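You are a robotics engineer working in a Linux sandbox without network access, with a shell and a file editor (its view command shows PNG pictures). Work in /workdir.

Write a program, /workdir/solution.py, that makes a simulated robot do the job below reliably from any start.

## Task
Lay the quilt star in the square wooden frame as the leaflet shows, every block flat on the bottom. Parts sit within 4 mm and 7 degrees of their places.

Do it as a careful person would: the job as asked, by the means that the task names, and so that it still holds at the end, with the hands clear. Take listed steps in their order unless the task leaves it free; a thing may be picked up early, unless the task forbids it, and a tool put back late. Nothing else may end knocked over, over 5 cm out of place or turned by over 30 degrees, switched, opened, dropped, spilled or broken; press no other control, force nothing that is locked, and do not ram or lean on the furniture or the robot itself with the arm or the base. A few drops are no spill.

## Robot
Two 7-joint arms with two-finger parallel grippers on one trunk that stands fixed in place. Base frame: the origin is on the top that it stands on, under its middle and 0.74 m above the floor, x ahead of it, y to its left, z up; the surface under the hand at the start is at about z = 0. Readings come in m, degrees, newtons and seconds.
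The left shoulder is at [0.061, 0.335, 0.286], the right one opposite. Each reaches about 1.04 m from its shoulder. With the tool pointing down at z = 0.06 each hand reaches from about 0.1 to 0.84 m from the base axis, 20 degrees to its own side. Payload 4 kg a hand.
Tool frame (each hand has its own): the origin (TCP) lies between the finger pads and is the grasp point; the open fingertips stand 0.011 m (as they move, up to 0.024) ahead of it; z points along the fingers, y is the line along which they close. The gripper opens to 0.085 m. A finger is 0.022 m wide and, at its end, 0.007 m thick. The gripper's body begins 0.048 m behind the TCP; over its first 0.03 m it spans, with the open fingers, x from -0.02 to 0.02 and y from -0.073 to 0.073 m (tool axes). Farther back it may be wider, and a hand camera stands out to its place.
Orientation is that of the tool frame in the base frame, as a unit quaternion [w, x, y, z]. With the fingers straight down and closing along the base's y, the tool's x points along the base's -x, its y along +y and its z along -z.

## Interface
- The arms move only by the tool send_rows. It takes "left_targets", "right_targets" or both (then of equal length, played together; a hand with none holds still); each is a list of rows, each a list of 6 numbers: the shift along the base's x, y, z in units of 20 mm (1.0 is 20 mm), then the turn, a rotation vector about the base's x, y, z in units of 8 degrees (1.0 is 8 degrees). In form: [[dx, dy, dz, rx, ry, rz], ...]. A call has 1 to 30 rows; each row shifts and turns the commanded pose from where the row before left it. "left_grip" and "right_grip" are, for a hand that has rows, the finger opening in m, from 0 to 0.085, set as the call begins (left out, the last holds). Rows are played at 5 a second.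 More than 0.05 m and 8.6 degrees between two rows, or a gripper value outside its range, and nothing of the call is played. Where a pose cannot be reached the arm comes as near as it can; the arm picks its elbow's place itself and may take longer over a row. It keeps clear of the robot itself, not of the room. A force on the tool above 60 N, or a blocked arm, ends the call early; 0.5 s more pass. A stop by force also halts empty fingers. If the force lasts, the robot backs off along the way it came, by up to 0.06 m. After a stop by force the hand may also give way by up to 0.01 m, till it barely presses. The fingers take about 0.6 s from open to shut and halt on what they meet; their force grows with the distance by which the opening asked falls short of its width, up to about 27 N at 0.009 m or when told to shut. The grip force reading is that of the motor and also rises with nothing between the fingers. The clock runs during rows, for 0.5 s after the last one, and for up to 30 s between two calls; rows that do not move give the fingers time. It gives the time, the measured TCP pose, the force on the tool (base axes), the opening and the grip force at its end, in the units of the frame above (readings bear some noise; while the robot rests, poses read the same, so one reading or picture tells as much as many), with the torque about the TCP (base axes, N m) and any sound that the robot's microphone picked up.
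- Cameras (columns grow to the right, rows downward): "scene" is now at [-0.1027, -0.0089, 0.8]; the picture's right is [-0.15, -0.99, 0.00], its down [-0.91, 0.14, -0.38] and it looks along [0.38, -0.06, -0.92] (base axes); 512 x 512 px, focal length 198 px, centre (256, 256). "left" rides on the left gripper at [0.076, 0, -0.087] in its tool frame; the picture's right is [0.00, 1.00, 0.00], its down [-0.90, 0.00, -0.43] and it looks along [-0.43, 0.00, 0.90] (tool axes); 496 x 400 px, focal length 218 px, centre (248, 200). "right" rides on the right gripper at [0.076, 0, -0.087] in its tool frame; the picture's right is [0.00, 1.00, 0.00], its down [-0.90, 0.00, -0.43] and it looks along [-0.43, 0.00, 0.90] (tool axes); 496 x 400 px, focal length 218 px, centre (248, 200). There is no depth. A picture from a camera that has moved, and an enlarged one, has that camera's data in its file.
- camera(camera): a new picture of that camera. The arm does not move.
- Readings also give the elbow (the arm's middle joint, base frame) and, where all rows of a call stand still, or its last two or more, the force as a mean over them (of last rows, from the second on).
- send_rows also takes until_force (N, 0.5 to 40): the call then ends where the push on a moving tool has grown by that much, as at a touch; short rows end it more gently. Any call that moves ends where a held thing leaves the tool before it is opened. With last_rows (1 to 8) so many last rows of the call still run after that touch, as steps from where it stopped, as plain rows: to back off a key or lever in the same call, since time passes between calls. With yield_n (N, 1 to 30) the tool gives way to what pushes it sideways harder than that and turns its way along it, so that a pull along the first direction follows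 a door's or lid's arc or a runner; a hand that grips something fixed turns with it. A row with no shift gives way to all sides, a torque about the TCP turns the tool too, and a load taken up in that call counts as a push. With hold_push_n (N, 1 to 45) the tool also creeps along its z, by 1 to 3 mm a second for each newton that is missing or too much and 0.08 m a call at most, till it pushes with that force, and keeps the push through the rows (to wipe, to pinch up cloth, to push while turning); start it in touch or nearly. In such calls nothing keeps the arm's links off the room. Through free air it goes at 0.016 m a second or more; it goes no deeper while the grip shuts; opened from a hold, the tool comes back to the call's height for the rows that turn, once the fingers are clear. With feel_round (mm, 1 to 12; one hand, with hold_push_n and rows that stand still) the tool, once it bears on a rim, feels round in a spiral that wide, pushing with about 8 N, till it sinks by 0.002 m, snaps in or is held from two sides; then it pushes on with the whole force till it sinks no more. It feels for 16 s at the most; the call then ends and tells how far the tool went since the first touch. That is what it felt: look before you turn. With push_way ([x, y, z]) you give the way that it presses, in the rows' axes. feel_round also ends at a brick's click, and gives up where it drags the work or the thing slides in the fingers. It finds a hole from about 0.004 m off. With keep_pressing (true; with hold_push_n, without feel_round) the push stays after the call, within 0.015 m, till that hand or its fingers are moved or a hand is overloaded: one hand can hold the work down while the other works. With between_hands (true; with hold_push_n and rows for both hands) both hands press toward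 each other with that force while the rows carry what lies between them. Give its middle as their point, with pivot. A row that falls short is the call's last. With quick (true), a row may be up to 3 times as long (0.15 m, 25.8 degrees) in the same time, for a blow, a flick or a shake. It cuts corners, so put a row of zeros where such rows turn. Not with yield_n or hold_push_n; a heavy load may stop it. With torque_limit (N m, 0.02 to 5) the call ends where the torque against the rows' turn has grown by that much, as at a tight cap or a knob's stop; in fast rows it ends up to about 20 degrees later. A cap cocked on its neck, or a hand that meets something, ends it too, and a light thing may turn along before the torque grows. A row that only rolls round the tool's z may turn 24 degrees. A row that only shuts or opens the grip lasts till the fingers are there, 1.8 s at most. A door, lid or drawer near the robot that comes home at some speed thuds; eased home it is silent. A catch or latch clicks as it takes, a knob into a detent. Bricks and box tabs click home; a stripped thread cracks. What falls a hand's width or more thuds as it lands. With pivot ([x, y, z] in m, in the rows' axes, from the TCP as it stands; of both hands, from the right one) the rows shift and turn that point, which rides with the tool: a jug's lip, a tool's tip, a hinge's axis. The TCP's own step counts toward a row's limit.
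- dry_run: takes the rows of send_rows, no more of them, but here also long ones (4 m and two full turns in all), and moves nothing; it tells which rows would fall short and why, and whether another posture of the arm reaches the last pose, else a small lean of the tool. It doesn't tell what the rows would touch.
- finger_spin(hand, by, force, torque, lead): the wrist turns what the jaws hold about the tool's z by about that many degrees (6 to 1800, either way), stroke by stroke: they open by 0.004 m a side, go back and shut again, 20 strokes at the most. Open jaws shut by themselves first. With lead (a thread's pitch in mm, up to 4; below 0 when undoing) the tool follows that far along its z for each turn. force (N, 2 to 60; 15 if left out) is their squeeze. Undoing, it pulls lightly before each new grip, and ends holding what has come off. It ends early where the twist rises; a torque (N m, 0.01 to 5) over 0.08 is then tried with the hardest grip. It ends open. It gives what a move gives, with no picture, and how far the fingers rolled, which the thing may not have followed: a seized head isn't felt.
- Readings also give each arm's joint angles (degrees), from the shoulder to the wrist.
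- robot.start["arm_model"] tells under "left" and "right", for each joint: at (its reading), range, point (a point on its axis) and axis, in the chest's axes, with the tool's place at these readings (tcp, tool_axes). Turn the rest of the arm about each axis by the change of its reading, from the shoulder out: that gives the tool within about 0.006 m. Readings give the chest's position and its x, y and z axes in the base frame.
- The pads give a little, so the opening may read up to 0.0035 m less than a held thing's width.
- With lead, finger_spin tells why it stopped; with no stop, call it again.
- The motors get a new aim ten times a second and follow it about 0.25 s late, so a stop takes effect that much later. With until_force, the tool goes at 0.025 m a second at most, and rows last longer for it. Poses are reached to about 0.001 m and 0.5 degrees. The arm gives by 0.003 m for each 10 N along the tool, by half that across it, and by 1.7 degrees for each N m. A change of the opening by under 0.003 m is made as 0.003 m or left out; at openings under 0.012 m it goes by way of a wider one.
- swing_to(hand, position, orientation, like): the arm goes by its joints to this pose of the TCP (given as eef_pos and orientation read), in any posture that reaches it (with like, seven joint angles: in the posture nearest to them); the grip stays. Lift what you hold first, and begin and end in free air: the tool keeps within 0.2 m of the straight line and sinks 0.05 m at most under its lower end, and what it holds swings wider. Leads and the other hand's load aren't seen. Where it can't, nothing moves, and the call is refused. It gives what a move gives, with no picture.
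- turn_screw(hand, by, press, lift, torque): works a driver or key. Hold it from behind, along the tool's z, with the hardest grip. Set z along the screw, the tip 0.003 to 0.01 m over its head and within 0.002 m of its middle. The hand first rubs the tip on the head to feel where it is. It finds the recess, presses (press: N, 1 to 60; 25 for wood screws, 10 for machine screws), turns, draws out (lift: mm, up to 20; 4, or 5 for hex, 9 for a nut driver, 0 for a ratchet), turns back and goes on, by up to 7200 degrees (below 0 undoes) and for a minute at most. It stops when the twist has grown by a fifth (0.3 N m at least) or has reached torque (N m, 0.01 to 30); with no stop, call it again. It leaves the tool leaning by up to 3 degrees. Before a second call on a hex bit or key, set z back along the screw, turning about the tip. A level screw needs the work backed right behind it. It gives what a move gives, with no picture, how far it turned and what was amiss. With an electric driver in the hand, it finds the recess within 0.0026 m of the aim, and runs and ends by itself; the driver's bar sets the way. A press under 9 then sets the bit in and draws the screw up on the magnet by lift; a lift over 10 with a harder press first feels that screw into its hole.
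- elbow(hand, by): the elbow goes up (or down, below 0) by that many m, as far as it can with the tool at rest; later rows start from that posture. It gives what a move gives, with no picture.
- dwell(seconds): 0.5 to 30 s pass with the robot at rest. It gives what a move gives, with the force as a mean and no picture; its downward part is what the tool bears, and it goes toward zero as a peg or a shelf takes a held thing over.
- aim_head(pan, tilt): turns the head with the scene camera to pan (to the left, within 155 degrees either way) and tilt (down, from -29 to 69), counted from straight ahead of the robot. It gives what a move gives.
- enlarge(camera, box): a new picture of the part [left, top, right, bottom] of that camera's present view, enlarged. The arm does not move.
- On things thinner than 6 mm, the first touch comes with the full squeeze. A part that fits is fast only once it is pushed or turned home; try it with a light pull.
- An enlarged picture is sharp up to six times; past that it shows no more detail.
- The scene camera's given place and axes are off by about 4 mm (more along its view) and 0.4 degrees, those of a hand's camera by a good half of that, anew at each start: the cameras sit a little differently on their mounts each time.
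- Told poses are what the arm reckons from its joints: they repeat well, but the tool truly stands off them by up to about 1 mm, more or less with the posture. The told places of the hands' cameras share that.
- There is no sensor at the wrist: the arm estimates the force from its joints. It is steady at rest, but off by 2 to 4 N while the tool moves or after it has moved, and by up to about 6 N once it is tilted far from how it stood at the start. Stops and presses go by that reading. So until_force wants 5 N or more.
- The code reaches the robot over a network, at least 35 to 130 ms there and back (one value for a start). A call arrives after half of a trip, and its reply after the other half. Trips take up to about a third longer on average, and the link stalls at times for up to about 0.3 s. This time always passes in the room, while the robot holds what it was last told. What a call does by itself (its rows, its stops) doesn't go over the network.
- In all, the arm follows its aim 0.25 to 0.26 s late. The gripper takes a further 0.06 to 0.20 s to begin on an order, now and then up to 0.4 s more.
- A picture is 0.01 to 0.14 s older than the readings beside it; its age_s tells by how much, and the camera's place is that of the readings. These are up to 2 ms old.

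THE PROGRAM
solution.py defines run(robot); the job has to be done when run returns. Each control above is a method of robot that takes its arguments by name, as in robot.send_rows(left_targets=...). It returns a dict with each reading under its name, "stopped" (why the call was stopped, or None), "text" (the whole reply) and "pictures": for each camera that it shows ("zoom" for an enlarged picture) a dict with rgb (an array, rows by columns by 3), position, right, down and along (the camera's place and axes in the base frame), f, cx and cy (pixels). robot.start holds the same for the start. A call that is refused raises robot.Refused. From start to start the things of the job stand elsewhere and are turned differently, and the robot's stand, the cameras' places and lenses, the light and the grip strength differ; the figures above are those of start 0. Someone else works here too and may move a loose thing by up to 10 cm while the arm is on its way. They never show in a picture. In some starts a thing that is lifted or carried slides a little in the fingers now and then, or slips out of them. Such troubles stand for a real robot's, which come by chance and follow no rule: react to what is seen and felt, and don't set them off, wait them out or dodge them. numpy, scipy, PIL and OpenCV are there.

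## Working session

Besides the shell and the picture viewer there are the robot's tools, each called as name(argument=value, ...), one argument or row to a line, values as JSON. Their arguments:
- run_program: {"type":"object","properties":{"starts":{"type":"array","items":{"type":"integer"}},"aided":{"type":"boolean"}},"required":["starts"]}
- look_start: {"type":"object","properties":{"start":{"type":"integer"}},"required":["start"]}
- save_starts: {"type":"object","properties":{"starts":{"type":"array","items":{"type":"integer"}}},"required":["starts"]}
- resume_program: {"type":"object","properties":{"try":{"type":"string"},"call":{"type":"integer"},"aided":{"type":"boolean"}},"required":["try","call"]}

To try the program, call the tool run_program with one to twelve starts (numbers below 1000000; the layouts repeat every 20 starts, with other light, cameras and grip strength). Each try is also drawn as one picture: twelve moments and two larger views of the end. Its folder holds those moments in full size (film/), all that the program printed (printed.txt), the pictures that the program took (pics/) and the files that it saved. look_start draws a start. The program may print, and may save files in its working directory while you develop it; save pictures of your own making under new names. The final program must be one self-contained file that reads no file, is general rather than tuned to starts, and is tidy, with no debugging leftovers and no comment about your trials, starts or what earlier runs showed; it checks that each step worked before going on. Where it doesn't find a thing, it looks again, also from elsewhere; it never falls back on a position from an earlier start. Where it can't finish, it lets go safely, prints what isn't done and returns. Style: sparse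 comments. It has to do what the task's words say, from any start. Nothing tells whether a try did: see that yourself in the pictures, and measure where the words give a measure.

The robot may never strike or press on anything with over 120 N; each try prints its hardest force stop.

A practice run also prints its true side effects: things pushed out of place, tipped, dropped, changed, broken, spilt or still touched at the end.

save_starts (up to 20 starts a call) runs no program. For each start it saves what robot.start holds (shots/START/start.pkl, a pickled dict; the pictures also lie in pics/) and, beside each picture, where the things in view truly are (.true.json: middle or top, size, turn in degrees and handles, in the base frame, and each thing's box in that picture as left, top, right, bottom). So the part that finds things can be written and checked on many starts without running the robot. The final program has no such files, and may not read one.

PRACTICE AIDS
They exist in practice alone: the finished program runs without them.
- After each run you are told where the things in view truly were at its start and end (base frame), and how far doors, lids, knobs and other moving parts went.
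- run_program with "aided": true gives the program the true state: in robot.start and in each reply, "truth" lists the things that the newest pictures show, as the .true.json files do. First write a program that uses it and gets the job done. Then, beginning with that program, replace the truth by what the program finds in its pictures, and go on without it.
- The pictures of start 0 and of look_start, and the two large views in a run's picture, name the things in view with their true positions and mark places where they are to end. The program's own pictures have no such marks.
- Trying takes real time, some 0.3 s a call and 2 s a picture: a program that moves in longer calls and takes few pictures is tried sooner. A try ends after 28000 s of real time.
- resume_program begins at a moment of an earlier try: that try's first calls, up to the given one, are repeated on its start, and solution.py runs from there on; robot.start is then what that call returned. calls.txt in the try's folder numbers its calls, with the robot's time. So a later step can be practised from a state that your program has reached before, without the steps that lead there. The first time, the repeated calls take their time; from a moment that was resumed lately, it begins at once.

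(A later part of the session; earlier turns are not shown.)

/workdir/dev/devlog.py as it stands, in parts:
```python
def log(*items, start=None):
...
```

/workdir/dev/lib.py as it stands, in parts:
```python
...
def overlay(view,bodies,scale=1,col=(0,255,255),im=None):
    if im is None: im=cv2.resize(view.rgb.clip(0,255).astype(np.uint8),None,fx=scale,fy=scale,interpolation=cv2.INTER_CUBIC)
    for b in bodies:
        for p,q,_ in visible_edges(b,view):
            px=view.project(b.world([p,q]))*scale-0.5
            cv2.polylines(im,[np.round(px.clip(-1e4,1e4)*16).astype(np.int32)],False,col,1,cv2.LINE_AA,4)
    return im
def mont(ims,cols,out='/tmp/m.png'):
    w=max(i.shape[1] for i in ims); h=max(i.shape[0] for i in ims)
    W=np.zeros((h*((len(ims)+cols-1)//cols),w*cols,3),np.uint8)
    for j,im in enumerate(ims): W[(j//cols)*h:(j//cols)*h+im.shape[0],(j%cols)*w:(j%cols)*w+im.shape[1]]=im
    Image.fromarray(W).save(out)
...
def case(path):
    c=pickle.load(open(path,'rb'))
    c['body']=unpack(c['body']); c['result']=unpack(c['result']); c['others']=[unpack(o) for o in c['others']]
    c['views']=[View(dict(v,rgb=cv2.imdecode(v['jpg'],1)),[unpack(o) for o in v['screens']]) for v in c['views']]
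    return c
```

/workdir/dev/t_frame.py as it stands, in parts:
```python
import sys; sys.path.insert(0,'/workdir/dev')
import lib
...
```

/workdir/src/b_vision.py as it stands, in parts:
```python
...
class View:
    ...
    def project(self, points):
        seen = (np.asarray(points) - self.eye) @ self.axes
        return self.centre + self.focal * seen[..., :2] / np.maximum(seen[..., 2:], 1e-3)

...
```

run_program(
  starts=[0,7,6,8,9,10],
)

```text
start 0: the program ran to its end; ended at 859 s after 448 calls; force stops 0; side effects: none; picture: runs/012_start0/film.png
truly, at the start (base frame, m): square wooden frame middle [0.336, -0.088, 0.011], turned 111.0 degrees; square block middle [0.211, 0.266, 0.015], turned -88.0 degrees; square block middle [0.287, 0.266, 0.015], turned -93.0 degrees; square block middle [0.363, 0.266, 0.015], turned -89.0 degrees; square block middle [0.44, 0.252, 0.015], turned -145.0 degrees; triangle block middle [0.199, -0.424, 0.015], turned -89.0 degrees; triangle block middle [0.27, -0.44, 0.015], turned 89.0 degrees; triangle block middle [0.351, -0.428, 0.015], turned -90.0 degrees; triangle block middle [0.426, -0.43, 0.015], turned -93.0 degrees; yellow diamond block middle [0.079, 0.08, 0.013], turned 68.0 degrees; yellow diamond block middle [0.281, 0.133, 0.019], turned 93.0 degrees; yellow diamond block middle [0.366, 0.139, 0.019], turned -101.0 degrees; yellow diamond block middle [0.439, 0.153, 0.019], turned -92.0 degrees; red diamond block middle [0.202, -0.307, 0.023], turned -89.0 degrees; red diamond block middle [0.283, -0.332, 0.023], turned -113.0 degrees; red diamond block middle [0.354, -0.311, 0.023], turned -90.0 degrees
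truly, at the end (base frame, m): square wooden frame middle [0.336, -0.088, 0.011], turned 111.0 degrees; square block middle [0.303, -0.16, 0.023], turned -159.0 degrees; square block middle [0.263, -0.055, 0.023], turned -69.0 degrees; square block middle [0.368, -0.016, 0.023], turned -70.0 degrees; square block middle [0.408, -0.121, 0.023], turned 111.0 degrees; triangle block middle [0.199, -0.424, 0.015], turned -89.0 degrees; triangle block middle [0.27, -0.44, 0.015], turned 89.0 degrees; triangle block middle [0.336, -0.123, 0.023], turned 6.0 degrees; triangle block middle [0.358, -0.147, 0.023], turned -159.0 degrees; yellow diamond block middle [0.079, 0.08, 0.013], turned 68.0 degrees; yellow diamond block middle [0.281, 0.133, 0.019], turned 93.0 degrees; yellow diamond block middle [0.366, 0.139, 0.019], turned -101.0 degrees; yellow diamond block middle [0.439, 0.153, 0.019], turned -92.0 degrees; red diamond block middle [0.202, -0.307, 0.023], turned -89.0 degrees; red diamond block middle [0.183, -0.18, 0.017], turned -114.0 degrees; red diamond block middle [0.353, -0.311, 0.023], turned -90.0 degrees
Going on after a setback: test drop.
Going on after a setback: test drop.
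Going on after a setback: stopped in row 5 (right hand): the held thing left the tool; the commanded pose is now the measured one.
Going on after a setback: test drop.
Going on after a setback: test drop.
Going on after a setback: stopped in row 15 (right hand): the arm was blocked; the commanded pose is now the measured one.
Going on after a setback: stopped in row 2 (right hand): the arm was blocked; the commanded pose is now the measured one.
Going on after a setback: stopped in row 2 (right hand): the arm was blocked; the commanded pose is now the measured one.
Going on after a setback: stopped in row 2 (right hand): the arm was blocked; the commanded pose is now the measured one.
Going on after a setback: stopped in row 2 (right hand): the arm was blocked (forearm on something outside); the commanded pose is now the measured one.
Going on after a setback: stopped in row 3 (right hand): the arm was blocked (hand on something outside); the commanded pose is now the measured one.
Going on after a setback: stopped in row 2 (right hand): the arm was blocked; the commanded pose is now the measured one.
Going on after a setback: stopped in row 3 (right hand): the arm was blocked; the commanded pose is now the measured one.
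Going on after a setback: test drop.
Going on after a setback: test drop.
Going on after a setback: the fingers met something.
Going on after a setback: the fingers met something.
Going on after a setback: the fingers met something.
Going on after a setback: the fingers met something.
Going on after a setback: the fingers met something.
Not done; blocks not in their places: 4 triangle, 4 yellow, 4 red.

start 7: the program ran to its end; ended at 1455 s after 884 calls; force stops 0; side effects: none; picture: runs/012_start7/film.png
truly, at the start (base frame, m): square wooden frame middle [0.336, -0.102, 0.011], turned -87.0 degrees; square block middle [0.124, 0.213, 0.009], turned -146.0 degrees; square block middle [0.296, 0.269, 0.015], turned 21.0 degrees; square block middle [0.363, 0.266, 0.015], turned -89.0 degrees; square block middle [0.424, 0.24, 0.015], turned -89.0 degrees; triangle block middle [0.191, -0.464, 0.015], turned -80.0 degrees; triangle block middle [0.259, -0.431, 0.015], turned -71.0 degrees; triangle block middle [0.331, -0.453, 0.015], turned -137.0 degrees; triangle block middle [0.438, -0.474, 0.015], turned -135.0 degrees; yellow diamond block middle [0.211, 0.153, 0.019], turned -88.0 degrees; yellow diamond block middle [0.287, 0.153, 0.019], turned -93.0 degrees; yellow diamond block middle [0.363, 0.153, 0.019], turned -89.0 degrees; yellow diamond block middle [0.439, 0.153, 0.019], turned -92.0 degrees; red diamond block middle [0.175, -0.38, 0.023], turned -93.0 degrees; red diamond block middle [0.251, -0.338, 0.023], turned -85.0 degrees; red diamond block middle [0.326, -0.305, 0.023], turned -2.0 degrees
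truly, at the end (base frame, m): square wooden frame middle [0.335, -0.099, 0.011], turned -88.0 degrees; square block middle [0.281, -0.157, 0.023], turned -178.0 degrees; square block middle [0.277, -0.045, 0.023], turned -178.0 degrees; square block middle [0.389, -0.041, 0.023], turned -88.0 degrees; square block middle [0.393, -0.153, 0.023], turned 2.0 degrees; triangle block middle [0.398, -0.096, 0.023], turned 92.0 degrees; triangle block middle [0.338, -0.162, 0.023], turned 2.0 degrees; triangle block middle [0.272, -0.099, 0.023], turned -88.0 degrees; triangle block middle [0.332, -0.036, 0.023], turned -178.0 degrees; yellow diamond block middle [0.295, -0.117, 0.027], turned -154.0 degrees; yellow diamond block middle [0.354, -0.137, 0.027], turned -66.0 degrees; yellow diamond block middle [0.374, -0.081, 0.027], turned -157.0 degrees; yellow diamond block middle [0.316, -0.06, 0.027], turned -66.0 degrees; red diamond block middle [0.175, -0.38, 0.023], turned -93.0 degrees; red diamond block middle [0.324, -0.131, 0.049], turned -121.0 degrees; red diamond block middle [0.083, -0.028, 0.016], turned 116.0 degrees
Going on after a setback: test drop.
Going on after a setback: stopped in row 5 (left hand): the held thing left the tool; the commanded pose is now the measured one.
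Going on after a setback: test drop.
Going on after a setback: stopped in row 7 (left hand): the held thing left the tool; the commanded pose is now the measured one.
Going on after a setback: the frame is not where it was.
Going on after a setback: stopped in row 14 (right hand): the held thing left the tool; the commanded pose is now the measured one.
Going on after a setback: test drop.
Going on after a setback: test drop.
Going on after a setback: test drop.
Going on after a setback: test drop.
Going on after a setback: test drop.
Going on after a setback: stopped in row 15 (right hand): the held thing left the tool; the commanded pose is now the measured one.
Going on after a setback: a block is out of reach.
Going on after a setback: test drop.
Going on after a setback: a block is out of reach.
Going on after a setback: a block is out of reach.
Going on after a setback: a block is out of reach.
Going on after a setback: a block is out of reach.
Going on after a setback: a block is out of reach.
Going on after a setback: a block is out of reach.
Going on after a setback: a block is out of reach.
Going on after a setback: a block is out of reach.
Going on after a setback: a block is out of reach.
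Going on after a setback: a block is out of reach.
Going on after a setback: a block is out of reach.
Going on after a setback: a block is out of reach.
Going on after a setback: a block is out of reach.
Going on after a setback: a block is out of reach.
Going on after a setback: test drop.
Not done; blocks not in their places: 3 red.

start 6: the program ran to its end; ended at 1049 s after 689 calls; force stops 0; side effects: none; picture: runs/012_start6/film.png
truly, at the start (base frame, m): square wooden frame middle [0.391, 0.021, 0.011], turned 163.0 degrees; square block middle [0.261, 0.366, 0.015], turned -88.0 degrees; square block middle [0.332, 0.34, 0.015], turned 146.0 degrees; square block middle [0.413, 0.366, 0.015], turned -89.0 degrees; square block middle [0.489, 0.378, 0.015], turned -46.0 degrees; triangle block middle [0.218, -0.37, 0.015], turned -94.0 degrees; triangle block middle [0.291, -0.335, 0.015], turned 74.0 degrees; triangle block middle [0.368, -0.33, 0.015], turned 148.0 degrees; triangle block middle [0.463, -0.357, 0.015], turned -94.0 degrees; yellow diamond block middle [0.175, 0.336, 0.013], turned -56.0 degrees; yellow diamond block middle [0.348, 0.228, 0.019], turned 100.0 degrees; yellow diamond block middle [0.413, 0.253, 0.019], turned -89.0 degrees; yellow diamond block middle [0.489, 0.253, 0.019], turned -92.0 degrees; red diamond block middle [0.238, -0.234, 0.023], turned -90.0 degrees; red diamond block middle [0.324, -0.21, 0.023], turned 122.0 degrees; red diamond block middle [0.39, -0.238, 0.023], turned -91.0 degrees
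truly, at the end (base frame, m): square wooden frame middle [0.393, 0.021, 0.011], turned 163.0 degrees; square block middle [0.323, -0.017, 0.023], turned -107.0 degrees; square block middle [0.462, 0.058, 0.023], turned -107.0 degrees; square block middle [0.355, 0.09, 0.023], turned 163.0 degrees; square block middle [0.43, -0.049, 0.023], turned -107.0 degrees; triangle block middle [0.411, 0.081, 0.023], turned 164.0 degrees; triangle block middle [0.453, 0.002, 0.023], turned 73.0 degrees; triangle block middle [0.332, 0.039, 0.023], turned 73.0 degrees; triangle block middle [0.375, -0.04, 0.023], turned -16.0 degrees; yellow diamond block middle [0.436, 0.025, 0.027], turned -174.0 degrees; yellow diamond block middle [0.35, 0.017, 0.027], turned 6.0 degrees; yellow diamond block middle [0.389, 0.064, 0.027], turned -84.0 degrees; yellow diamond block middle [0.397, -0.023, 0.027], turned -84.0 degrees; red diamond block middle [0.366, -0.013, 0.031], turned -129.0 degrees; red diamond block middle [0.425, -0.007, 0.031], turned 140.0 degrees; red diamond block middle [0.36, 0.047, 0.031], turned -39.0 degrees
Going on after a setback: test drop.
Going on after a setback: test drop.
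Going on after a setback: test drop.
Going on after a setback: test drop.
Going on after a setback: stopped in row 16 (right hand): the arm was blocked (forearm on something outside); the commanded pose is now the measured one.
Going on after a setback: stopped in row 2 (right hand): the arm was blocked; the commanded pose is now the measured one.
Going on after a setback: stopped in row 3 (right hand): the arm was blocked; the commanded pose is now the measured one.
Going on after a setback: stopped in row 2 (right hand): the arm was blocked (forearm on something outside); the commanded pose is now the measured one.
Going on after a setback: test drop.
Going on after a setback: a block is out of reach.
Going on after a setback: test drop.
Going on after a setback: test drop.
The star is laid.

start 8: the program ran to its end; ended at 1248 s after 629 calls; force stops 0; side effects: none; picture: runs/012_start8/film.png
truly, at the start (base frame, m): square wooden frame middle [0.414, -0.022, 0.011], turned -88.0 degrees; square block middle [0.261, 0.316, 0.015], turned -88.0 degrees; square block middle [0.337, 0.316, 0.015], turned -93.0 degrees; square block middle [0.413, 0.316, 0.015], turned -89.0 degrees; square block middle [0.489, 0.316, 0.015], turned -92.0 degrees; triangle block middle [0.242, -0.337, 0.015], turned 75.0 degrees; triangle block middle [0.319, -0.37, 0.015], turned -106.0 degrees; triangle block middle [0.39, -0.39, 0.015], turned -179.0 degrees; triangle block middle [0.471, -0.349, 0.015], turned -91.0 degrees; yellow diamond block middle [0.174, 0.197, 0.013], turned 13.0 degrees; yellow diamond block middle [0.315, 0.193, 0.019], turned 87.0 degrees; yellow diamond block middle [0.382, 0.165, 0.019], turned -118.0 degrees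; yellow diamond block middle [0.489, 0.203, 0.019], turned -92.0 degrees; red diamond block middle [0.24, -0.237, 0.023], turned -87.0 degrees; red diamond block middle [0.368, -0.211, 0.023], turned -26.0 degrees; red diamond block middle [0.4, -0.314, 0.023], turned 60.0 degrees
truly, at the end (base frame, m): square wooden frame middle [0.414, -0.022, 0.011], turned -88.0 degrees; square block middle [0.356, 0.032, 0.023], turned -178.0 degrees; square block middle [0.361, -0.08, 0.023], turned -88.0 degrees; square block middle [0.472, -0.076, 0.023], turned -178.0 degrees; square block middle [0.468, 0.036, 0.023], turned 2.0 degrees; triangle block middle [0.412, 0.041, 0.023], turned -178.0 degrees; triangle block middle [0.339, -0.146, 0.009], turned -178.0 degrees; triangle block middle [0.477, -0.02, 0.023], turned -87.0 degrees; triangle block middle [0.417, -0.085, 0.023], turned 2.0 degrees; yellow diamond block middle [0.174, 0.197, 0.013], turned 13.0 degrees; yellow diamond block middle [0.315, 0.193, 0.019], turned 87.0 degrees; yellow diamond block middle [0.378, 0.167, 0.019], turned -119.0 degrees; yellow diamond block middle [0.489, 0.203, 0.019], turned -92.0 degrees; red diamond block middle [0.24, -0.237, 0.023], turned -87.0 degrees; red diamond block middle [0.367, -0.216, 0.023], turned -8.0 degrees; red diamond block middle [0.4, -0.314, 0.023], turned 60.0 degrees
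Going on after a setback: test drop.
Going on after a setback: test drop.
Going on after a setback: test drop.
Going on after a setback: test drop.
Going on after a setback: test drop.
Going on after a setback: test drop.
Going on after a setback: test drop.
Going on after a setback: test drop.
Going on after a setback: the grip missed.
Going on after a setback: test drop.
Going on after a setback: test drop.
Going on after a setback: the fingers met something.
Going on after a setback: the fingers met something.
Going on after a setback: the fingers met something.
Going on after a setback: the fingers met something.
Going on after a setback: the fingers met something.
Going on after a setback: the fingers met something.
Going on after a setback: the fingers met something.
Going on after a setback: the fingers met something.
Going on after a setback: the fingers met something.
Going on after a setback: the fingers met something.
Not done; blocks not in their places: 1 triangle, 4 yellow, 4 red.

start 9: the program ran to its end; ended at 287 s after 190 calls; force stops 0; side effects: none; picture: runs/012_start9/film.png
truly, at the start (base frame, m): square wooden frame middle [0.417, -0.052, 0.011], turned 7.0 degrees; square block middle [0.269, 0.127, 0.015], turned 28.0 degrees; square block middle [0.322, 0.252, 0.015], turned -4.0 degrees; square block middle [0.406, 0.277, 0.015], turned -88.0 degrees; square block middle [0.482, 0.278, 0.015], turned -91.0 degrees; triangle block middle [0.242, -0.422, 0.015], turned -83.0 degrees; triangle block middle [0.318, -0.415, 0.015], turned -88.0 degrees; triangle block middle [0.401, -0.434, 0.015], turned 103.0 degrees; triangle block middle [0.408, -0.366, 0.015], turned -169.0 degrees; yellow diamond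 block middle [0.162, 0.278, 0.013], turned -103.0 degrees; yellow diamond block middle [0.332, 0.162, 0.019], turned -92.0 degrees; yellow diamond block middle [0.408, 0.164, 0.019], turned -88.0 degrees; yellow diamond block middle [0.489, 0.137, 0.019], turned -106.0 degrees; red diamond block middle [0.232, -0.305, 0.023], turned -83.0 degrees; red diamond block middle [0.309, -0.331, 0.023], turned 178.0 degrees; red diamond block middle [0.383, -0.291, 0.023], turned -84.0 degrees
truly, at the end (base frame, m): square wooden frame middle [0.417, -0.052, 0.011], turned 6.0 degrees; square block middle [0.355, -0.002, 0.023], turned -83.0 degrees; square block middle [0.466, 0.01, 0.023], turned 96.0 degrees; square block middle [0.368, -0.114, 0.023], turned -174.0 degrees; square block middle [0.475, 0.082, 0.022], turned 6.0 degrees; triangle block middle [0.242, -0.422, 0.015], turned -83.0 degrees; triangle block middle [0.318, -0.415, 0.015], turned -88.0 degrees; triangle block middle [0.401, -0.434, 0.015], turned 103.0 degrees; triangle block middle [0.408, -0.366, 0.015], turned -169.0 degrees; yellow diamond block middle [0.162, 0.278, 0.013], turned -103.0 degrees; yellow diamond block middle [0.332, 0.162, 0.019], turned -92.0 degrees; yellow diamond block middle [0.408, 0.164, 0.019], turned -88.0 degrees; yellow diamond block middle [0.489, 0.139, 0.019], turned -106.0 degrees; red diamond block middle [0.232, -0.305, 0.023], turned -83.0 degrees; red diamond block middle [0.309, -0.331, 0.023], turned 178.0 degrees; red diamond block middle [0.383, -0.291, 0.023], turned -84.0 degrees
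Going on after a setback: test drop.
Going on after a setback: test drop.
Going on after a setback: test drop.
Going on after a setback: there is no free spot.
Going on after a setback: there is no free spot.
Going on after a setback: there is no free spot.
Going on after a setback: there is no free spot.
Going on after a setback: there is no free spot.
Going on after a setback: there is no free spot.
Going on after a setback: there is no free spot.
Going on after a setback: there is no free spot.
Going on after a setback: there is no free spot.
Going on after a setback: there is no free spot.
Going on after a setback: there is no free spot.
Going on after a setback: there is no free spot.
Going on after a setback: there is no free spot.
Going on after a setback: there is no free spot.
Going on after a setback: there is no free spot.
Going on after a setback: there is no free spot.
Going on after a setback: there is no free spot.
Going on after a setback: there is no free spot.
Not done; blocks not in their places: 1 square, 4 triangle, 4 yellow, 4 red.

start 10: the program ran to its end; ended at 458 s after 329 calls; force stops 0; side effects: none; picture: runs/012_start10/film.png
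truly, at the start (base frame, m): square wooden frame middle [0.362, 0.013, 0.011], turned 105.0 degrees; square block middle [0.172, 0.356, 0.009], turned -167.0 degrees; square block middle [0.344, 0.354, 0.015], turned 41.0 degrees; square block middle [0.413, 0.366, 0.015], turned -89.0 degrees; square block middle [0.489, 0.366, 0.015], turned -92.0 degrees; triangle block middle [0.231, -0.329, 0.015], turned -90.0 degrees; triangle block middle [0.299, -0.313, 0.015], turned 142.0 degrees; triangle block middle [0.382, -0.335, 0.015], turned -91.0 degrees; triangle block middle [0.444, -0.313, 0.015], turned 108.0 degrees; yellow diamond block middle [0.154, 0.184, 0.013], turned 28.0 degrees; yellow diamond block middle [0.308, 0.221, 0.019], turned 2.0 degrees; yellow diamond block middle [0.413, 0.253, 0.019], turned -89.0 degrees; yellow diamond block middle [0.489, 0.253, 0.019], turned -92.0 degrees; red diamond block middle [0.236, -0.212, 0.023], turned -90.0 degrees; red diamond block middle [0.318, -0.192, 0.023], turned 113.0 degrees; red diamond block middle [0.387, -0.218, 0.023], turned -91.0 degrees
truly, at the end (base frame, m): square wooden frame middle [0.362, 0.014, 0.011], turned 105.0 degrees; square block middle [0.324, -0.054, 0.023], turned -165.0 degrees; square block middle [0.431, -0.025, 0.023], turned -75.0 degrees; square block middle [0.401, 0.083, 0.023], turned -74.0 degrees; square block middle [0.294, 0.054, 0.023], turned 15.0 degrees; triangle block middle [0.231, -0.329, 0.015], turned -90.0 degrees; triangle block middle [0.299, -0.313, 0.015], turned 142.0 degrees; triangle block middle [0.302, -0.002, 0.023], turned -74.0 degrees; triangle block middle [0.345, 0.075, 0.023], turned -165.0 degrees; yellow diamond block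 middle [0.154, 0.184, 0.013], turned 28.0 degrees; yellow diamond block middle [0.308, 0.221, 0.019], turned 2.0 degrees; yellow diamond block middle [0.413, 0.253, 0.019], turned -89.0 degrees; yellow diamond block middle [0.489, 0.253, 0.019], turned -92.0 degrees; red diamond block middle [0.236, -0.212, 0.023], turned -90.0 degrees; red diamond block middle [0.318, -0.192, 0.023], turned 113.0 degrees; red diamond block middle [0.387, -0.218, 0.023], turned -91.0 degrees
Going on after a setback: test drop.
Going on after a setback: test drop.
Going on after a setback: test drop.
Going on after a setback: test drop.
Going on after a setback: the arm fell short.
Going on after a setback: the arm fell short.
Going on after a setback: the arm fell short.
Going on after a setback: the arm fell short.
Going on after a setback: the arm fell short.
Going on after a setback: the arm fell short.
Going on after a setback: the arm fell short.
Going on after a setback: the arm fell short.
Going on after a setback: the arm fell short.
Going on after a setback: the arm fell short.
Going on after a setback: the arm fell short.
Going on after a setback: the arm fell short.
Going on after a setback: the arm fell short.
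Going on after a setback: the arm fell short.
Going on after a setback: the arm fell short.
Going on after a setback: the arm fell short.
Going on after a setback: the arm fell short.
Going on after a setback: the arm fell short.
Going on after a setback: the arm fell short.
Not done; blocks not in their places: 2 triangle, 4 yellow, 4 red.
```

```bash
cd /workdir && grep -v "    miss\|   seen\|noted" runs/012_start0/log.txt | grep -n -B9 -A16 -m1 "the arm was blocked" | cut -c1-235; echo; grep -v "    miss\|   seen\|noted" runs/012_start6/log.txt | grep -n -B9 -A12 -m1 "the arm was blocked" | cut -c1-235
```

```text
226-survey frames (([336.1 -89.0 14.0],20.7,0.97))
227-take right [400.7 -290.1 66.2] 61 slant 0 cost 0.7 open 0.027
228-  go r 342.9 aim [400.9 -290.2 102.9] err [1.4 -0.8 -0.8] [-0.1 -0.1 -0.4] F (-0.1,0.4,0.3) gap 0.0275 j7 64.7 el [22.5 -28.5 67.0]  
229-  check [0.1 -0.4 0.0] 1.3 0.75 1
230-  go r 344.4 aim [400.7 -290.5 82.9] err [1.0 -1.3 -1.8] [-0.2 0.1 -0.4] F (-0.4,-0.6,0.7) gap 0.0275 j7 66.9 el [24.4 -28.4 66.1]  
231-  go r 345.8 aim [399.7 -289.3 67.6] err [2.0 -1.3 -1.7] [-0.1 -0.1 -0.3] F (-1.3,-0.3,0) gap 0.0275 j7 67.5 el [25.8 -28.3 65.4]  
232-  go r 347.1 aim [399.7 -289.3 67.6] err [2.0 -1.1 -0.5] [-0.2 -0.1 -0.3] F (-0.9,0.7,0.3) gap 0.0173 j7 67.4 el [25.7 -28.3 65.5]  
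233-  places 120 1432 56 5.961
234-aside [398.0 -420.0 19.1] -23 tilt 34
235:  go r 351.2 aim [419.9 -455.4 60.3] err [0.8 0.8 56.2] [-0.9 0.2 0.6] F (-1.6,-0.5,1.1) gap 0.0173 j7 75.2 el [35.6 -52.3 51.4] stopped in row 15 (right hand): the arm was blocked; the commanded pose is  
236-TROUBLE stopped in row 15 (right hand): the arm was blocked; the commanded pose is now the measured one
237-  go r 352 aim [420.7 -454.6 116.5] err [-0.1 -0.4 -0.3] [-0.2 -0.0 -0.0] F (-1.8,-1.3,1.5) gap 0.0173 j7 75.2 el [35.6 -52.3 51.4]  
238-   case case_010_measure_held_triangle_52.pkl
239-  held [0.6 0.1 -0.0] [0.0 0.0 0.1] 0.52
240-  SLID? [-3.4 -0.0 -1.5] [2.3 33.2 1.0] 0.88
241-  places 120 1470 70 5.613
242-aside [398.0 -420.0 26.8] -87 tilt 32
243-  go r 354.1 aim [405.0 -460.9 67.2] err [15.8 6.8 49.7] [-0.9 0.5 26.8] F (-1.7,-0.4,2.5) gap 0.0173 j7 75.1 el [35.5 -52.4 51.6] stopped in row 2 (right hand): the arm was blocked; the commanded pose is n 
244-TROUBLE stopped in row 2 (right hand): the arm was blocked; the commanded pose is now the measured one
245-  go r 354.9 aim [420.8 -454.1 116.9] err [0.0 -0.1 -0.1] [-0.1 -0.0 0.0] F (-1.8,-0.4,2.6) gap 0.0173 j7 75.1 el [35.5 -52.4 51.6]  
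246-   case case_011_measure_held_triangle_74.pkl
247-  held [0.2 -0.1 -0.1] [0.1 0.0 0.0] 0.74
248-  SLID? [-5.9 -0.0 -4.9] [0.2 13.9 0.4] 0.89
249-  places 120 1452 71 5.623
250-aside [386.0 -432.0 28.8] -76 tilt 31
251-  go r 357.1 aim [415.2 -459.8 66.3] err [5.2 5.3 47.3] [-1.0 -0.4 0.7] F (-1.5,-1.6,2.3) gap 0.0173 j7 75.7 el [35.5 -52.5 51.4] stopped in row 2 (right hand): the arm was blocked; the commanded pose is n 

236-survey frames (([391.0 20.0 16.1],73.3,0.93))
237-take right [364.7 -250.9 64.6] 86 slant 5 cost 2.1 open 0.027
238-  go r 357.6 aim [368.2 -251.1 101.1] err [-0.7 0.4 -0.7] [0.2 -0.0 0.0] F (0.4,0.2,1.7) gap 0.0272 j7 64.6 el [23.8 -33.5 66.7]  
239-  check [-0.2 4.1 0.0] -0.7 0.77 1
240-  go r 359 aim [366.0 -247.0 81.2] err [-0.4 0.2 -0.1] [0.1 0.2 0.2] F (1.1,-0.1,0.6) gap 0.0272 j7 62.6 el [25.5 -32.9 65.9]  
241-  go r 360.6 aim [364.7 -247.0 64.7] err [-0.2 0.3 -0.3] [0.1 -0.0 0.2] F (-0.2,-0.3,2.2) gap 0.0272 j7 61.7 el [26.9 -32.6 65.1]  
242-  go r 361.8 aim [364.7 -247.0 64.7] err [-0.3 0.3 -0.2] [0.1 0.2 0.2] F (-0.3,-0.1,1.3) gap 0.018 j7 61.7 el [26.9 -32.6 65.1]  
243-  places 120 1691 71 5.946
244-aside [374.0 -348.0 19.6] 56 tilt 34
245:  go r 366.4 aim [375.4 -388.7 60.4] err [3.7 25.1 66.3] [-2.5 -2.7 6.8] F (0.7,-0.6,-0.3) gap 0.018 j7 68.1 el [29.8 -52.7 57.2] stopped in row 16 (right hand): the arm was blocked (forearm on something o 
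246-TROUBLE stopped in row 16 (right hand): the arm was blocked (forearm on something outside); the commanded pose is now the measured one
247-  go r 367.1 aim [379.1 -363.6 126.7] err [-0.4 0.0 0.1] [0.0 0.1 0.2] F (0.8,-0.5,-0.1) gap 0.018 j7 68.1 el [29.8 -52.6 57.2]  
248-   case case_011_measure_held_triangle_71.pkl
249-  held [1.2 0.5 -0.1] [-0.0 -0.0 1.4] 0.71
250-  SLID? [1.1 0.5 -19.6] [1.8 -15.0 3.6] 0.88
251-  places 120 1770 73 5.68
252-aside [386.0 -348.0 23.5] 73 tilt 33
253-  go r 369.4 aim [382.3 -373.4 53.2] err [-0.2 13.1 66.9] [-2.5 0.0 4.4] F (0.2,0.8,0) gap 0.018 j7 68.6 el [30.3 -53.1 56.4] stopped in row 2 (right hand): the arm was blocked; the commanded pose is n 
254-TROUBLE stopped in row 2 (right hand): the arm was blocked; the commanded pose is now the measured one
255-  go r 370.1 aim [382.1 -360.3 120.1] err [0.0 0.1 0.2] [0.1 0.0 -0.0] F (0.5,0.2,0.2) gap 0.018 j7 68.6 el [30.3 -53.1 56.4]  
256-  held [1.7 -0.1 -0.0] [0.1 -0.0 0.7] 0.85
257-  SLID? [-6.0 0.1 -13.5] [0.1 4.9 -0.4] 0.94
```

```bash
cd /workdir && cat > dev/brief.sh <<'EOF'
grep -v "  go\|   seen\|noted\|^lay\|^$\|    miss\|   case\|^  frame\|^  down\|^  held\|^choose\|^swing" $1/log.txt | sed 's/stopped in row \([0-9]*\).*changed by.*/touch\1/' | cut -c1-${2:-150}
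EOF
bash dev/brief.sh runs/012_start0 170 | grep -v "places\|blocked;\|SLID" | sed -n 4,200p | awk 'NR<22 || NR>48' | head -90
```

```text
  look [-1.3 -1.9 2.1] -0.4 foot 7 1 1
take left [364.7 267.6 37.9] 1 slant 0 cost 0 open 0.055
  look [-0.4 -2.2 1.5] -0.1 foot 7 1 1
calibrated right [1.1 1.8 -1.9 -3.0 0.6 0.1] [-0.8 -0.9 -0.3]
take right [288.0 267.5 38.2] 87 slant 0 cost 0.7 open 0.055
  look [-0.7 -3.2 0.9] 0.2 foot 6.7 1 1
DROP square [270.2 0.3 93.7]
TROUBLE test drop
   locate square 5.8 s (([317.4 -83.8 23.9],2,1),([360.9 -15.2 33.8],90,0),([336.5 -5.0 73.8],90,0))
relocate square [269.9 0.3 14.5] 1
  loose square [317.7 -84.4 22.5] 1 tilt 0 foot 14
take right [317.7 -84.4 46.4] 1 slant 0 cost 0 open 0.055
  check [-0.4 0.8 0.0] 0.2 1 1
DROP square [264.8 -60.3 89.7]
TROUBLE test drop
relocate square [265.2 -59.5 14.5] 0.97
  loose square [270.0 -58.3 22.5] 103 tilt 0 foot 14
take right [270.0 -58.3 46.4] 103 slant 0 cost 0 open 0.055
  check [0.4 -1.0 0.0] 0.5 0.98 0.91
TROUBLE stopped in row 5 (right hand): the held thing left the tool; the commanded pose is now the measured one
relocate square [269.2 -59.1 14.5] 0.9
aside [398.0 -420.0 19.1] -23 tilt 34
aside [398.0 -420.0 26.8] -87 tilt 32
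aside [386.0 -432.0 28.8] -76 tilt 31
aside [386.0 -432.0 27.3] -63 tilt 31
aside [386.0 -432.0 28.0] -69 tilt 31
TROUBLE stopped in row 2 (right hand): the arm was blocked (forearm on something outside); the commanded pose is now the measured one
aside [398.0 -420.0 28.4] -77 tilt 30
TROUBLE stopped in row 3 (right hand): the arm was blocked (hand on something outside); the commanded pose is now the measured one
   locate triangle 39 s (([399.2 -418.3 15.4],2,0.92),([274.8 -438.5 27.5],60,0.87),([425.8 -437.8 35.3],84,0.33))
relocate triangle [398.0 -420.1 21.1] 0.92
  loose triangle [399.8 -418.4 14.5] -26 tilt 0 foot 6
take right [399.8 -418.4 40.1] -26 slant 0 cost 0 open 0.04182
  check [0.4 0.1 0.0] -0.6 0.99 1
DROP triangle [396.8 -392.0 93.6]
TROUBLE test drop
  neighbour red [-3.5 2.4 1.7] 0.99
  neighbour red [-4.1 2.6 1.3] 0.99
relocate triangle [396.1 -391.6 14.5] 0.95
  loose triangle [393.3 -389.7 14.5] -4 tilt 0 foot 6
take right [393.3 -389.7 40.1] -4 slant 0 cost 0 open 0.04182
  check [0.5 -0.0 0.0] -0.6 0.94 1
survey frames (([336.1 -89.1 14.0],20.7,0.97))
blocked by red [284.8 -335.3 21.1]
take left [284.8 -333.2 53.1] 269 slant 10 cost 1.7 open 0.04183
  look [-2.0 3.4 1.3] 0.2 foot 5.9 1 1
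aside [182.0 -180.0 22.5] 66 tilt 0
survey frames (([335.9 -89.0 14.1],20.7,0.97))
take right [313.3 -361.1 38.0] -78 slant 10 cost 1.7 open 0.04182
  check [0.4 0.9 0.0] -0.2 1 1
aside [386.0 -420.0 14.5] 131 tilt 0
take right [387.2 -419.1 40.1] -49 slant 0 cost 0 open 0.04182
  look [-0.4 -0.5 0.4] -0.2 foot 6.4 0.98 1
  second look foot 7.5 0.96
DROP triangle [318.3 -59.1 89.4]
TROUBLE test drop
   locate triangle 20.3 s (([336.6 -123.3 26.4],2,0.9))
relocate triangle [318.1 -59.4 14.5] 0.9
  loose triangle [336.6 -123.3 26.4] -173 tilt 2 foot 17
survey frames (([336.1 -89.1 13.9],20.7,0.94))
take left [341.1 -122.1 47.3] 7 slant 21 cost 12.6 open 0.03582
  check [2.6 -0.5 0.0] 0.6 0.77 0.98
FAIL left [343.7 -122.5 47.3] 7 the fingers met something
TROUBLE the fingers met something
   locate triangle 20.1 s (([336.4 -123.2 21.7],5,0.91))
relocate triangle [339.2 -123.8 26.4] 0.91
  loose triangle [336.4 -123.2 21.7] -173 tilt 5 foot 12
survey frames (([336.0 -89.0 14.0],20.7,0.96))
blocked by triangle [358.5 -148.1 22.2]
blocked by triangle [336.4 -123.2 21.7]
blocked by triangle [358.5 -148.1 22.2]
take left [337.5 -125.1 47.2] 7 slant 5 cost 40.6 open 0.03582
  check [0.3 -0.3 0.0] -0.9 0.95 1
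FAIL left [337.8 -125.4 47.2] 6 the fingers met something
TROUBLE the fingers met something
  neighbour triangle [0.3 1.2 0.7] 0.96
   locate triangle 23.7 s (([337.1 -123.7 22.7],1,0.95),([365.9 -209.7 21.0],85,0.21))
relocate triangle [336.8 -123.5 21.7] 0.95
  loose triangle [336.9 -123.5 22.5] -173 tilt 0 foot 14
survey frames (([336.0 -89.1 14.0],20.7,0.96))
relocate triangle [366.2 -149.6 13.2] 0.95
survey frames (([336.2 -89.1 13.9],20.7,0.98))
blocked by triangle [357.9 -147.8 22.5]
blocked by triangle [336.9 -123.5 22.5]
blocked by triangle [357.9 -147.8 22.5]
take right [336.9 -123.5 48.1] 7 slant 0 cost 40.6 open 0.03582
  check [-0.8 -0.9 0.0] 0.3 0.99 1
FAIL right [336.1 -124.5 48.1] 7 the fingers met something
TROUBLE the fingers met something
  neighbour triangle [0.2 -0.4 0.8] 0.99
```

```bash
cd /workdir && grep -v "    miss\|   seen\|noted" runs/012_start10/log.txt | grep -B7 -A3 -m1 "fell short" | cut -c1-200; echo;  bash dev/brief.sh runs/012_start9 | grep -B12 -m1 "no free"; cat > dev/elbows.py <<'EOF'
import re,sys,glob,numpy as np
for d in sys.argv[1:]:
    E={'l':[],'r':[]}
    for l in open(d+'/log.txt'):
        m=re.match(r'  go (.) .* el \[(.*?)\]',l)
        if m: E[m[1]].append([float(v) for v in m[2].split()])
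    print(d,*[(k,np.min(v,0),np.max(v,0), 'zmax@x>36: %.0f'%max([e[2] for e in v if e[0]>36]+[0])) for k,v in E.items()])
EOF
python3 dev/elbows.py runs/012*
```

```text
  go l 329.4 aim [230.8 -329.5 71.0] err [-0.1 0.9 -1.7] [-0.2 0.2 0.2] F (0.3,1.2,0.7) gap 0.0424 j7 -4.2 el [25.9 -1.7 41.8]  
  look [-0.5 0.9 1.7] -0 foot 5.4 1 1
  go l 331 aim [230.7 -269.5 91.0] err [-0.5 1.1 -1.3] [-0.4 0.2 0.3] F (1,-0.5,0.1) gap 0.0424 j7 -11.4 el [29.6 3.3 46.8]  
  second look foot 9.1 0.88
  go l 334.6 aim [251.1 -312.2 150.0] err [-1.3 1.3 -1.6] [0.2 0.4 0.0] F (0.6,0.8,-0.3) gap 0.0424 j7 57.7 el [27.1 0.2 44.3]  
  go l 337.7 aim [224.5 -305.3 150.0] err [-1.5 0.7 -1.6] [-0.2 0.1 0.0] F (0.8,0.2,2) gap 0.0424 j7 -21.4 el [26.6 0.8 46.2]  
  go l 338.5 aim [204.7 -324.2 150.0] err [18.4 19.7 -1.2] [-0.2 0.0 -75.0] F (0.9,0.5,1.2) gap 0.0424 j7 -21.5 el [26.6 0.8 46.2]  
TROUBLE the arm fell short
  go l 341.1 aim [251.1 -312.2 150.0] err [-0.6 -0.0 -1.3] [0.1 -0.2 -0.1] F (1.6,0.2,1.2) gap 0.0424 j7 56.7 el [27.4 -0.0 43.6]  
  go l 344.9 aim [224.5 -305.3 150.0] err [-0.1 -0.3 -0.7] [0.1 -0.1 0.0] F (1.2,-0.1,0.8) gap 0.0424 j7 -27 el [29.1 -0.6 39.1]  
  go l 345.7 aim [204.7 -324.2 150.0] err [19.6 18.6 -0.7] [0.1 -0.0 -75.0] F (1.3,-0.1,0.8) gap 0.0424 j7 -26.9 el [29.1 -0.6 39.1]  

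  look [-0.2 -0.5 3.3] 0.5 foot 6.6 1 1
take left [482.5 278.7 36.7] 269 slant 0 cost 0.1 open 0.055
  look [-0.4 -0.3 1.9] 0.4 foot 6.3 1 1
DROP square [479.7 18.1 86.7]
TROUBLE test drop
   locate square 5.7 s (([475.3 82.8 22.3],48,0.84),([473.1 14.0 44.9],73,0.21))
relocate square [478.8 18.4 14.5] 0.84
  loose square [475.3 82.8 22.3] 6 tilt 48 foot -0
survey frames (([418.0 -51.6 10.4],6.6,0.78))
take left [475.8 74.4 40.2] -84 slant 3 cost 1 open 0.055
  check [0.2 0.2 0.0] -0.2 0.96 1
  places 120 0 0 99
TROUBLE there is no free spot
runs/012_start0 ('l', array([ 8.5,  2.5, 44.7]), array([39.2, 41.9, 69.9]), 'zmax@x>36: 54') ('r', array([  3.4, -54.5,  46.2]), array([37.5,  0.2, 70. ]), 'zmax@x>36: 49')
runs/012_start10 ('l', array([-9.5, -1.7, 37.3]), array([41. , 72.3, 69.6]), 'zmax@x>36: 57') ('r', array([ 14.5, -45.4,  43. ]), array([30.2,  5.6, 68.6]), 'zmax@x>36: 0')
runs/012_start6 ('l', array([-9.2, -2.9, 35.9]), array([47.1, 69.3, 68.6]), 'zmax@x>36: 58') ('r', array([  3.2, -53.7,  42.5]), array([33. ,  6.6, 69.1]), 'zmax@x>36: 0')
runs/012_start7 ('l', array([-0.5, -6.8, 28.7]), array([48. , 46.6, 70.3]), 'zmax@x>36: 58') ('r', array([  2.3, -45. ,  49.6]), array([34.2,  0.7, 70. ]), 'zmax@x>36: 0')
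runs/012_start8 ('l', array([ 3.3, -4.8, 38.9]), array([42.1, 53.2, 69.6]), 'zmax@x>36: 58') ('r', array([ 12.6, -45. ,  44.4]), array([39.4,  2.1, 69.5]), 'zmax@x>36: 54')
runs/012_start9 ('l', array([ 8.7, 16.6, 49.9]), array([40.8, 50.9, 69.6]), 'zmax@x>36: 58') ('r', array([ 15.9, -35.6,  49.4]), array([35.6, -1.8, 68.8]), 'zmax@x>36: 0')
```

```bash
cd /workdir && grep "noted red" runs/012_start7/log.txt | head -4; bash dev/brief.sh runs/012_start7 250 | grep -B14 -A9 -m1 "out of reach"; echo ...;  bash dev/brief.sh runs/012_start7 200 | tail -22;  echo; bash dev/brief.sh runs/012_start6 250 | grep -B4 -A3 -m1 "out of reach"
```

```text
   noted red [327.7 -299.1 18.9] -1.9 1
   noted red [423.8 -360.8 18.7] 74.8 0.98
   noted red [252.2 -333.4 18.3] 94.9 0.98
   noted red [175.7 -375.9 18.6] 87.5 0.73
TROUBLE stopped in row 15 (right hand): the held thing left the tool; the commanded pose is now the measured one
   locate red 4.7 s (([288.1 -141.8 53.1],20,0.99))
relocate red [293.4 -98.2 22.5] 0.99
  loose red [288.1 -141.8 53.1] 0 tilt 20 foot 31.9
  weak (square,2) 0.58 0.24
  loose yellow [292.0 -119.4 26.2] 25 tilt 0 foot 13.7
  neighbour yellow [3.5 4.0 1.4] 0.87
relocate square [281.6 -157.8 22.2] 0.94
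survey frames (([336.4 -98.0 12.1],2.5,0.93))
relocate yellow [295.4 -115.4 27.7] 0.82
  loose yellow [296.9 -112.8 26.5] 25 tilt 0 foot 14
survey frames (([336.5 -98.0 12.0],2.5,0.95))
take left [286.6 -152.1 83.5] -25 slant 18 cost 2.5 open 0.04183
dry left left hand would fall short: row 26 (row 26: the arm would meet the other arm; short by 0.027 m and 3.0 degrees; another posture of the arm reaches the last pose)
FAIL left [286.6 -152.1 83.5] -25 a block is out of reach
TROUBLE a block is out of reach
survey frames (([336.5 -98.0 12.0],2.5,0.95))
take right [290.6 -152.1 83.4] 23 slant 19 cost 2.6 open 0.04183
  check [0.9 -0.7 0.0] 0.1 1 1
  places 120 1037 77 1.444
aside [158.0 -72.0 22.5] 29 tilt 0
take right [296.9 -112.8 56.6] 47 slant 0 cost 0 open 0.04183
  check [-1.6 -2.4 0.0] -0.3 1 0.97
take right [426.8 -367.9 52.6] 52 slant 0 cost 0 open 0.04183
...
TROUBLE a block is out of reach
take left [172.2 -217.7 50.6] 148 slant 0 cost 16.6 open 0.04183
dry left left hand would fall short: row 16, 17, 18, 19, 20, 21, 22 (row 16: the arm would meet the other arm; short by 0.0 m and 3.0 degrees; another posture of the arm reaches the last pose)
FAIL left [172.2 -217.7 50.6] 148 a block is out of reach
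TROUBLE a block is out of reach
survey frames (([336.7 -98.0 11.7],2.5,0.95))
take left [178.1 -380.7 50.1] -70 slant 10 cost 3.3 open 0.04183
dry left left hand would fall short: row 20, 21, 22, 23, 24, 25 (row 20: the arm would meet the other arm; short by 0.011 m and 1.0 degrees; no clear posture reaches the last pose from here; it does w
FAIL left [178.1 -380.7 50.1] -70 a block is out of reach
TROUBLE a block is out of reach
survey frames (([336.6 -98.0 11.9],2.5,0.97))
take left [170.1 -217.4 50.1] -32 slant 10 cost 1.7 open 0.04183
  look [0.5 0.2 -1.8] 0.3 foot -0.2 1 1
  places 120 494 73 1.257
aside [170.0 -132.0 22.5] 125 tilt 0
take left [173.8 -131.9 50.6] -32 slant 0 cost 0 open 0.04183
  look [-0.0 -0.1 -0.3] 0.4 foot -0.3 1 1
DROP red [286.5 -138.4 116.3]
TROUBLE test drop
   locate red 5.8 s (([324.9 -130.3 48.8],59,0.99),([315.7 -151.7 28.9],80,0.35))
relocate red [286.6 -137.9 22.5] 0.99
  loose red [324.9 -130.3 48.8] -121 tilt 59 foot 26.1

  check [0.1 -0.1 0.0] 0.3 0.98 1
survey frames (([391.3 20.1 15.6],73.3,0.88))
take left [217.2 -373.1 35.1] 266 slant 10 cost 2 open 0.04182
dry left left hand would fall short: row 21, 22, 23, 24 (row 21: the arm would meet the other arm; short by 0.038 m and 6.0 degrees; no clear posture reaches the last pose from here; it does with the tool turned by [-11.0, -10.0, 2.0] degrees about t
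FAIL left [217.2 -373.1 35.1] 266 a block is out of reach
TROUBLE a block is out of reach
survey frames (([391.3 20.1 15.7],73.2,0.88))
take left [217.4 -370.8 32.6] 266 slant 20 cost 2.7 open 0.04182
```

```bash
cd /workdir && bash dev/brief.sh runs/012_start8 170 | grep -B14 -A22 -m1 "met something"; bash dev/brief.sh runs/012_start8 170 | grep -B8 -A5 -m1 "grip missed"; grep -B6 -A3 "frame is not" runs/012_start7/log.txt | cut -c1-170
```

```text
  look [-2.6 2.9 -0.5] -0.3 foot 5.3 1 1
  second look foot 5 0.97
DROP triangle [344.1 -152.9 95.1]
TROUBLE test drop
  neighbour red [-1.5 -3.4 3.9] 0.99
   locate triangle 29.8 s (([340.2 -144.3 9.5],2,0.82),([414.2 -108.5 73.2],63,0.49),([437.7 -141.1 42.1],89,0.34))
relocate triangle [344.0 -152.7 14.5] 0.82
  loose triangle [339.9 -144.0 8.5] -178 tilt 0 foot 0
take left [244.7 -338.3 35.7] 255 slant 0 cost 1.7 open 0.04182
  look [-2.3 3.8 1.9] -0.1 foot 3.5 0.97 1
  second look foot 7.3 0.98
survey frames (([415.4 -21.3 8.7],2.2,0.86))
take left [339.9 -144.0 34.1] 2 slant 0 cost 41 open 0.03582
  check [-0.3 -1.2 0.0] 0.1 0.92 1
FAIL left [339.5 -145.2 34.1] 2 the fingers met something
TROUBLE the fingers met something
  neighbour red [-2.2 1.0 3.6] 1
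relocate triangle [339.5 -145.2 8.5] 0.89
  loose triangle [339.1 -145.0 8.5] -178 tilt 0 foot 0
survey frames (([414.8 -21.3 9.2],2.1,0.86))
take right [339.1 -145.0 34.1] 2 slant 0 cost 40.5 open 0.03582
  check [1.2 0.7 0.0] 0.7 0.95 1
FAIL right [340.3 -144.3 34.1] 3 the fingers met something
TROUBLE the fingers met something
  neighbour red [-1.4 2.4 3.9] 1
relocate triangle [340.3 -144.3 8.5] 0.84
  loose triangle [339.9 -144.0 8.5] -178 tilt 0 foot 0
survey frames (([414.8 -21.2 9.1],2.2,0.89))
take left [339.9 -144.0 34.1] 182 slant 0 cost 41.9 open 0.03582
  check [-0.2 -1.3 0.0] -0.3 1 1
FAIL left [339.7 -145.3 34.1] 182 the fingers met something
TROUBLE the fingers met something
  neighbour red [-2.0 0.9 3.1] 1
relocate triangle [339.7 -145.3 8.5] 0.86
  loose triangle [339.2 -144.9 8.5] -178 tilt 0 foot 0
survey frames (([413.7 -21.3 10.1],2.1,0.84))
take left [341.4 -144.9 32.0] 2 slant 10 cost 41.5 open 0.03582
take left [409.4 -123.6 67.9] -69 slant 28 cost 3.5 open 0.04182
  check [1.7 3.1 0.0] -0.6 0.12 1
   locate triangle 6.3 s (([444.5 -149.4 79.8],88,0.65),([468.0 -149.1 73.6],87,0.51))
relocate triangle [413.8 -111.1 51.1] 0.65
  loose triangle [444.5 -149.4 79.8] -13 tilt 88 foot 47.6
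survey frames (([414.7 -21.3 9.3],2.2,0.9))
take left [425.5 -148.3 122.5] 1 slant 2 cost 0.9 open 0.027
  check [-0.8 1.8 0.0] -1.2 0.72 1
FAIL left [424.7 -146.1 122.5] 0 the grip missed
TROUBLE the grip missed
  neighbour red [-3.0 1.1 4.5] 1
   locate triangle 4.1 s (([502.0 -231.0 59.4],47,0.33),([500.7 -255.7 63.4],50,0.3),([520.9 -242.5 27.6],89,0.15))
relocate triangle [443.7 -147.7 79.8] 0.33
take left [238.6 -55.9 36.4] -22 slant 0 cost 0 open 0.04182
  go r 225.4 aim [296.7 268.0 38.6] err [-0.3 -0.5 0.1] [0.1 0.0 0.1] F (0.7,0.8,-0.5) gap 0.0455 j7 -47.4 el [20.0 0.7 49.6]  
lay square 1 (((-2.5,-2.5),10),((0,0),3))
  go r 229.5 aim [280.4 -52.0 71.7] err [-1.2 -0.6 -1.0] [-0.2 0.2 -0.1] F (0.7,0.1,-1.1) gap 0.0455 j7 22.1 el [23.4 -20.8 64.9]  
  held [-0.9 0.6 -0.2] [0.0 -0.0 -0.1] 1
   case case_012_measure_frame_rim_49.pkl
  frame [1.0 -1.1 -0.9] 0.65 0.49 0.47
TROUBLE the frame is not where it was
  go r 230.6 aim [280.4 -52.0 71.7] err [-0.9 -0.1 -0.5] [-0.2 0.2 -0.1] F (-0.1,0.3,-0.6) gap 0.0455 j7 22.1 el [23.3 -20.8 64.9]  
  held [-0.0 -0.1 0.1] [-0.0 0.0 0.0] 1
  places 90 755 75 0.9165
```

```bash
cd /workdir && cat > dev/locs.py <<'EOF'
import sys; sys.path.insert(0,'/workdir/dev')
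from lib import *
ims=[]
for f in sys.argv[1:]:
    c=case(f); r=c['result']
    for v in c['views'][::2]:
        im=overlay(v,[r]); p=v.project(r.pos).astype(int)
        im=cv2.copyMakeBorder(im,120,120,120,120,cv2.BORDER_CONSTANT)[max(0,p[1]+20):p[1]+220,max(0,p[0]+20):p[0]+220]
        if im.shape[:2]!=(200,200): im=np.zeros((200,200,3),np.uint8)
        im=np.ascontiguousarray(im)
        cv2.putText(im,f.split('/')[-2][9:]+f.split('/')[-1][4:8]+' %s t%d'%(f[-6:-4],r.tilt),(2,12),0,0.42,(255,255,255),1); ims.append(im)
mont(ims,8)
EOF
ls runs/012*/case*locate* | wc -l; ls runs/012*/case*locate_tri* | wc -l; python3 dev/locs.py $(ls runs/012*/case*locate_tri* | head -28)
```

```text
50
20
```

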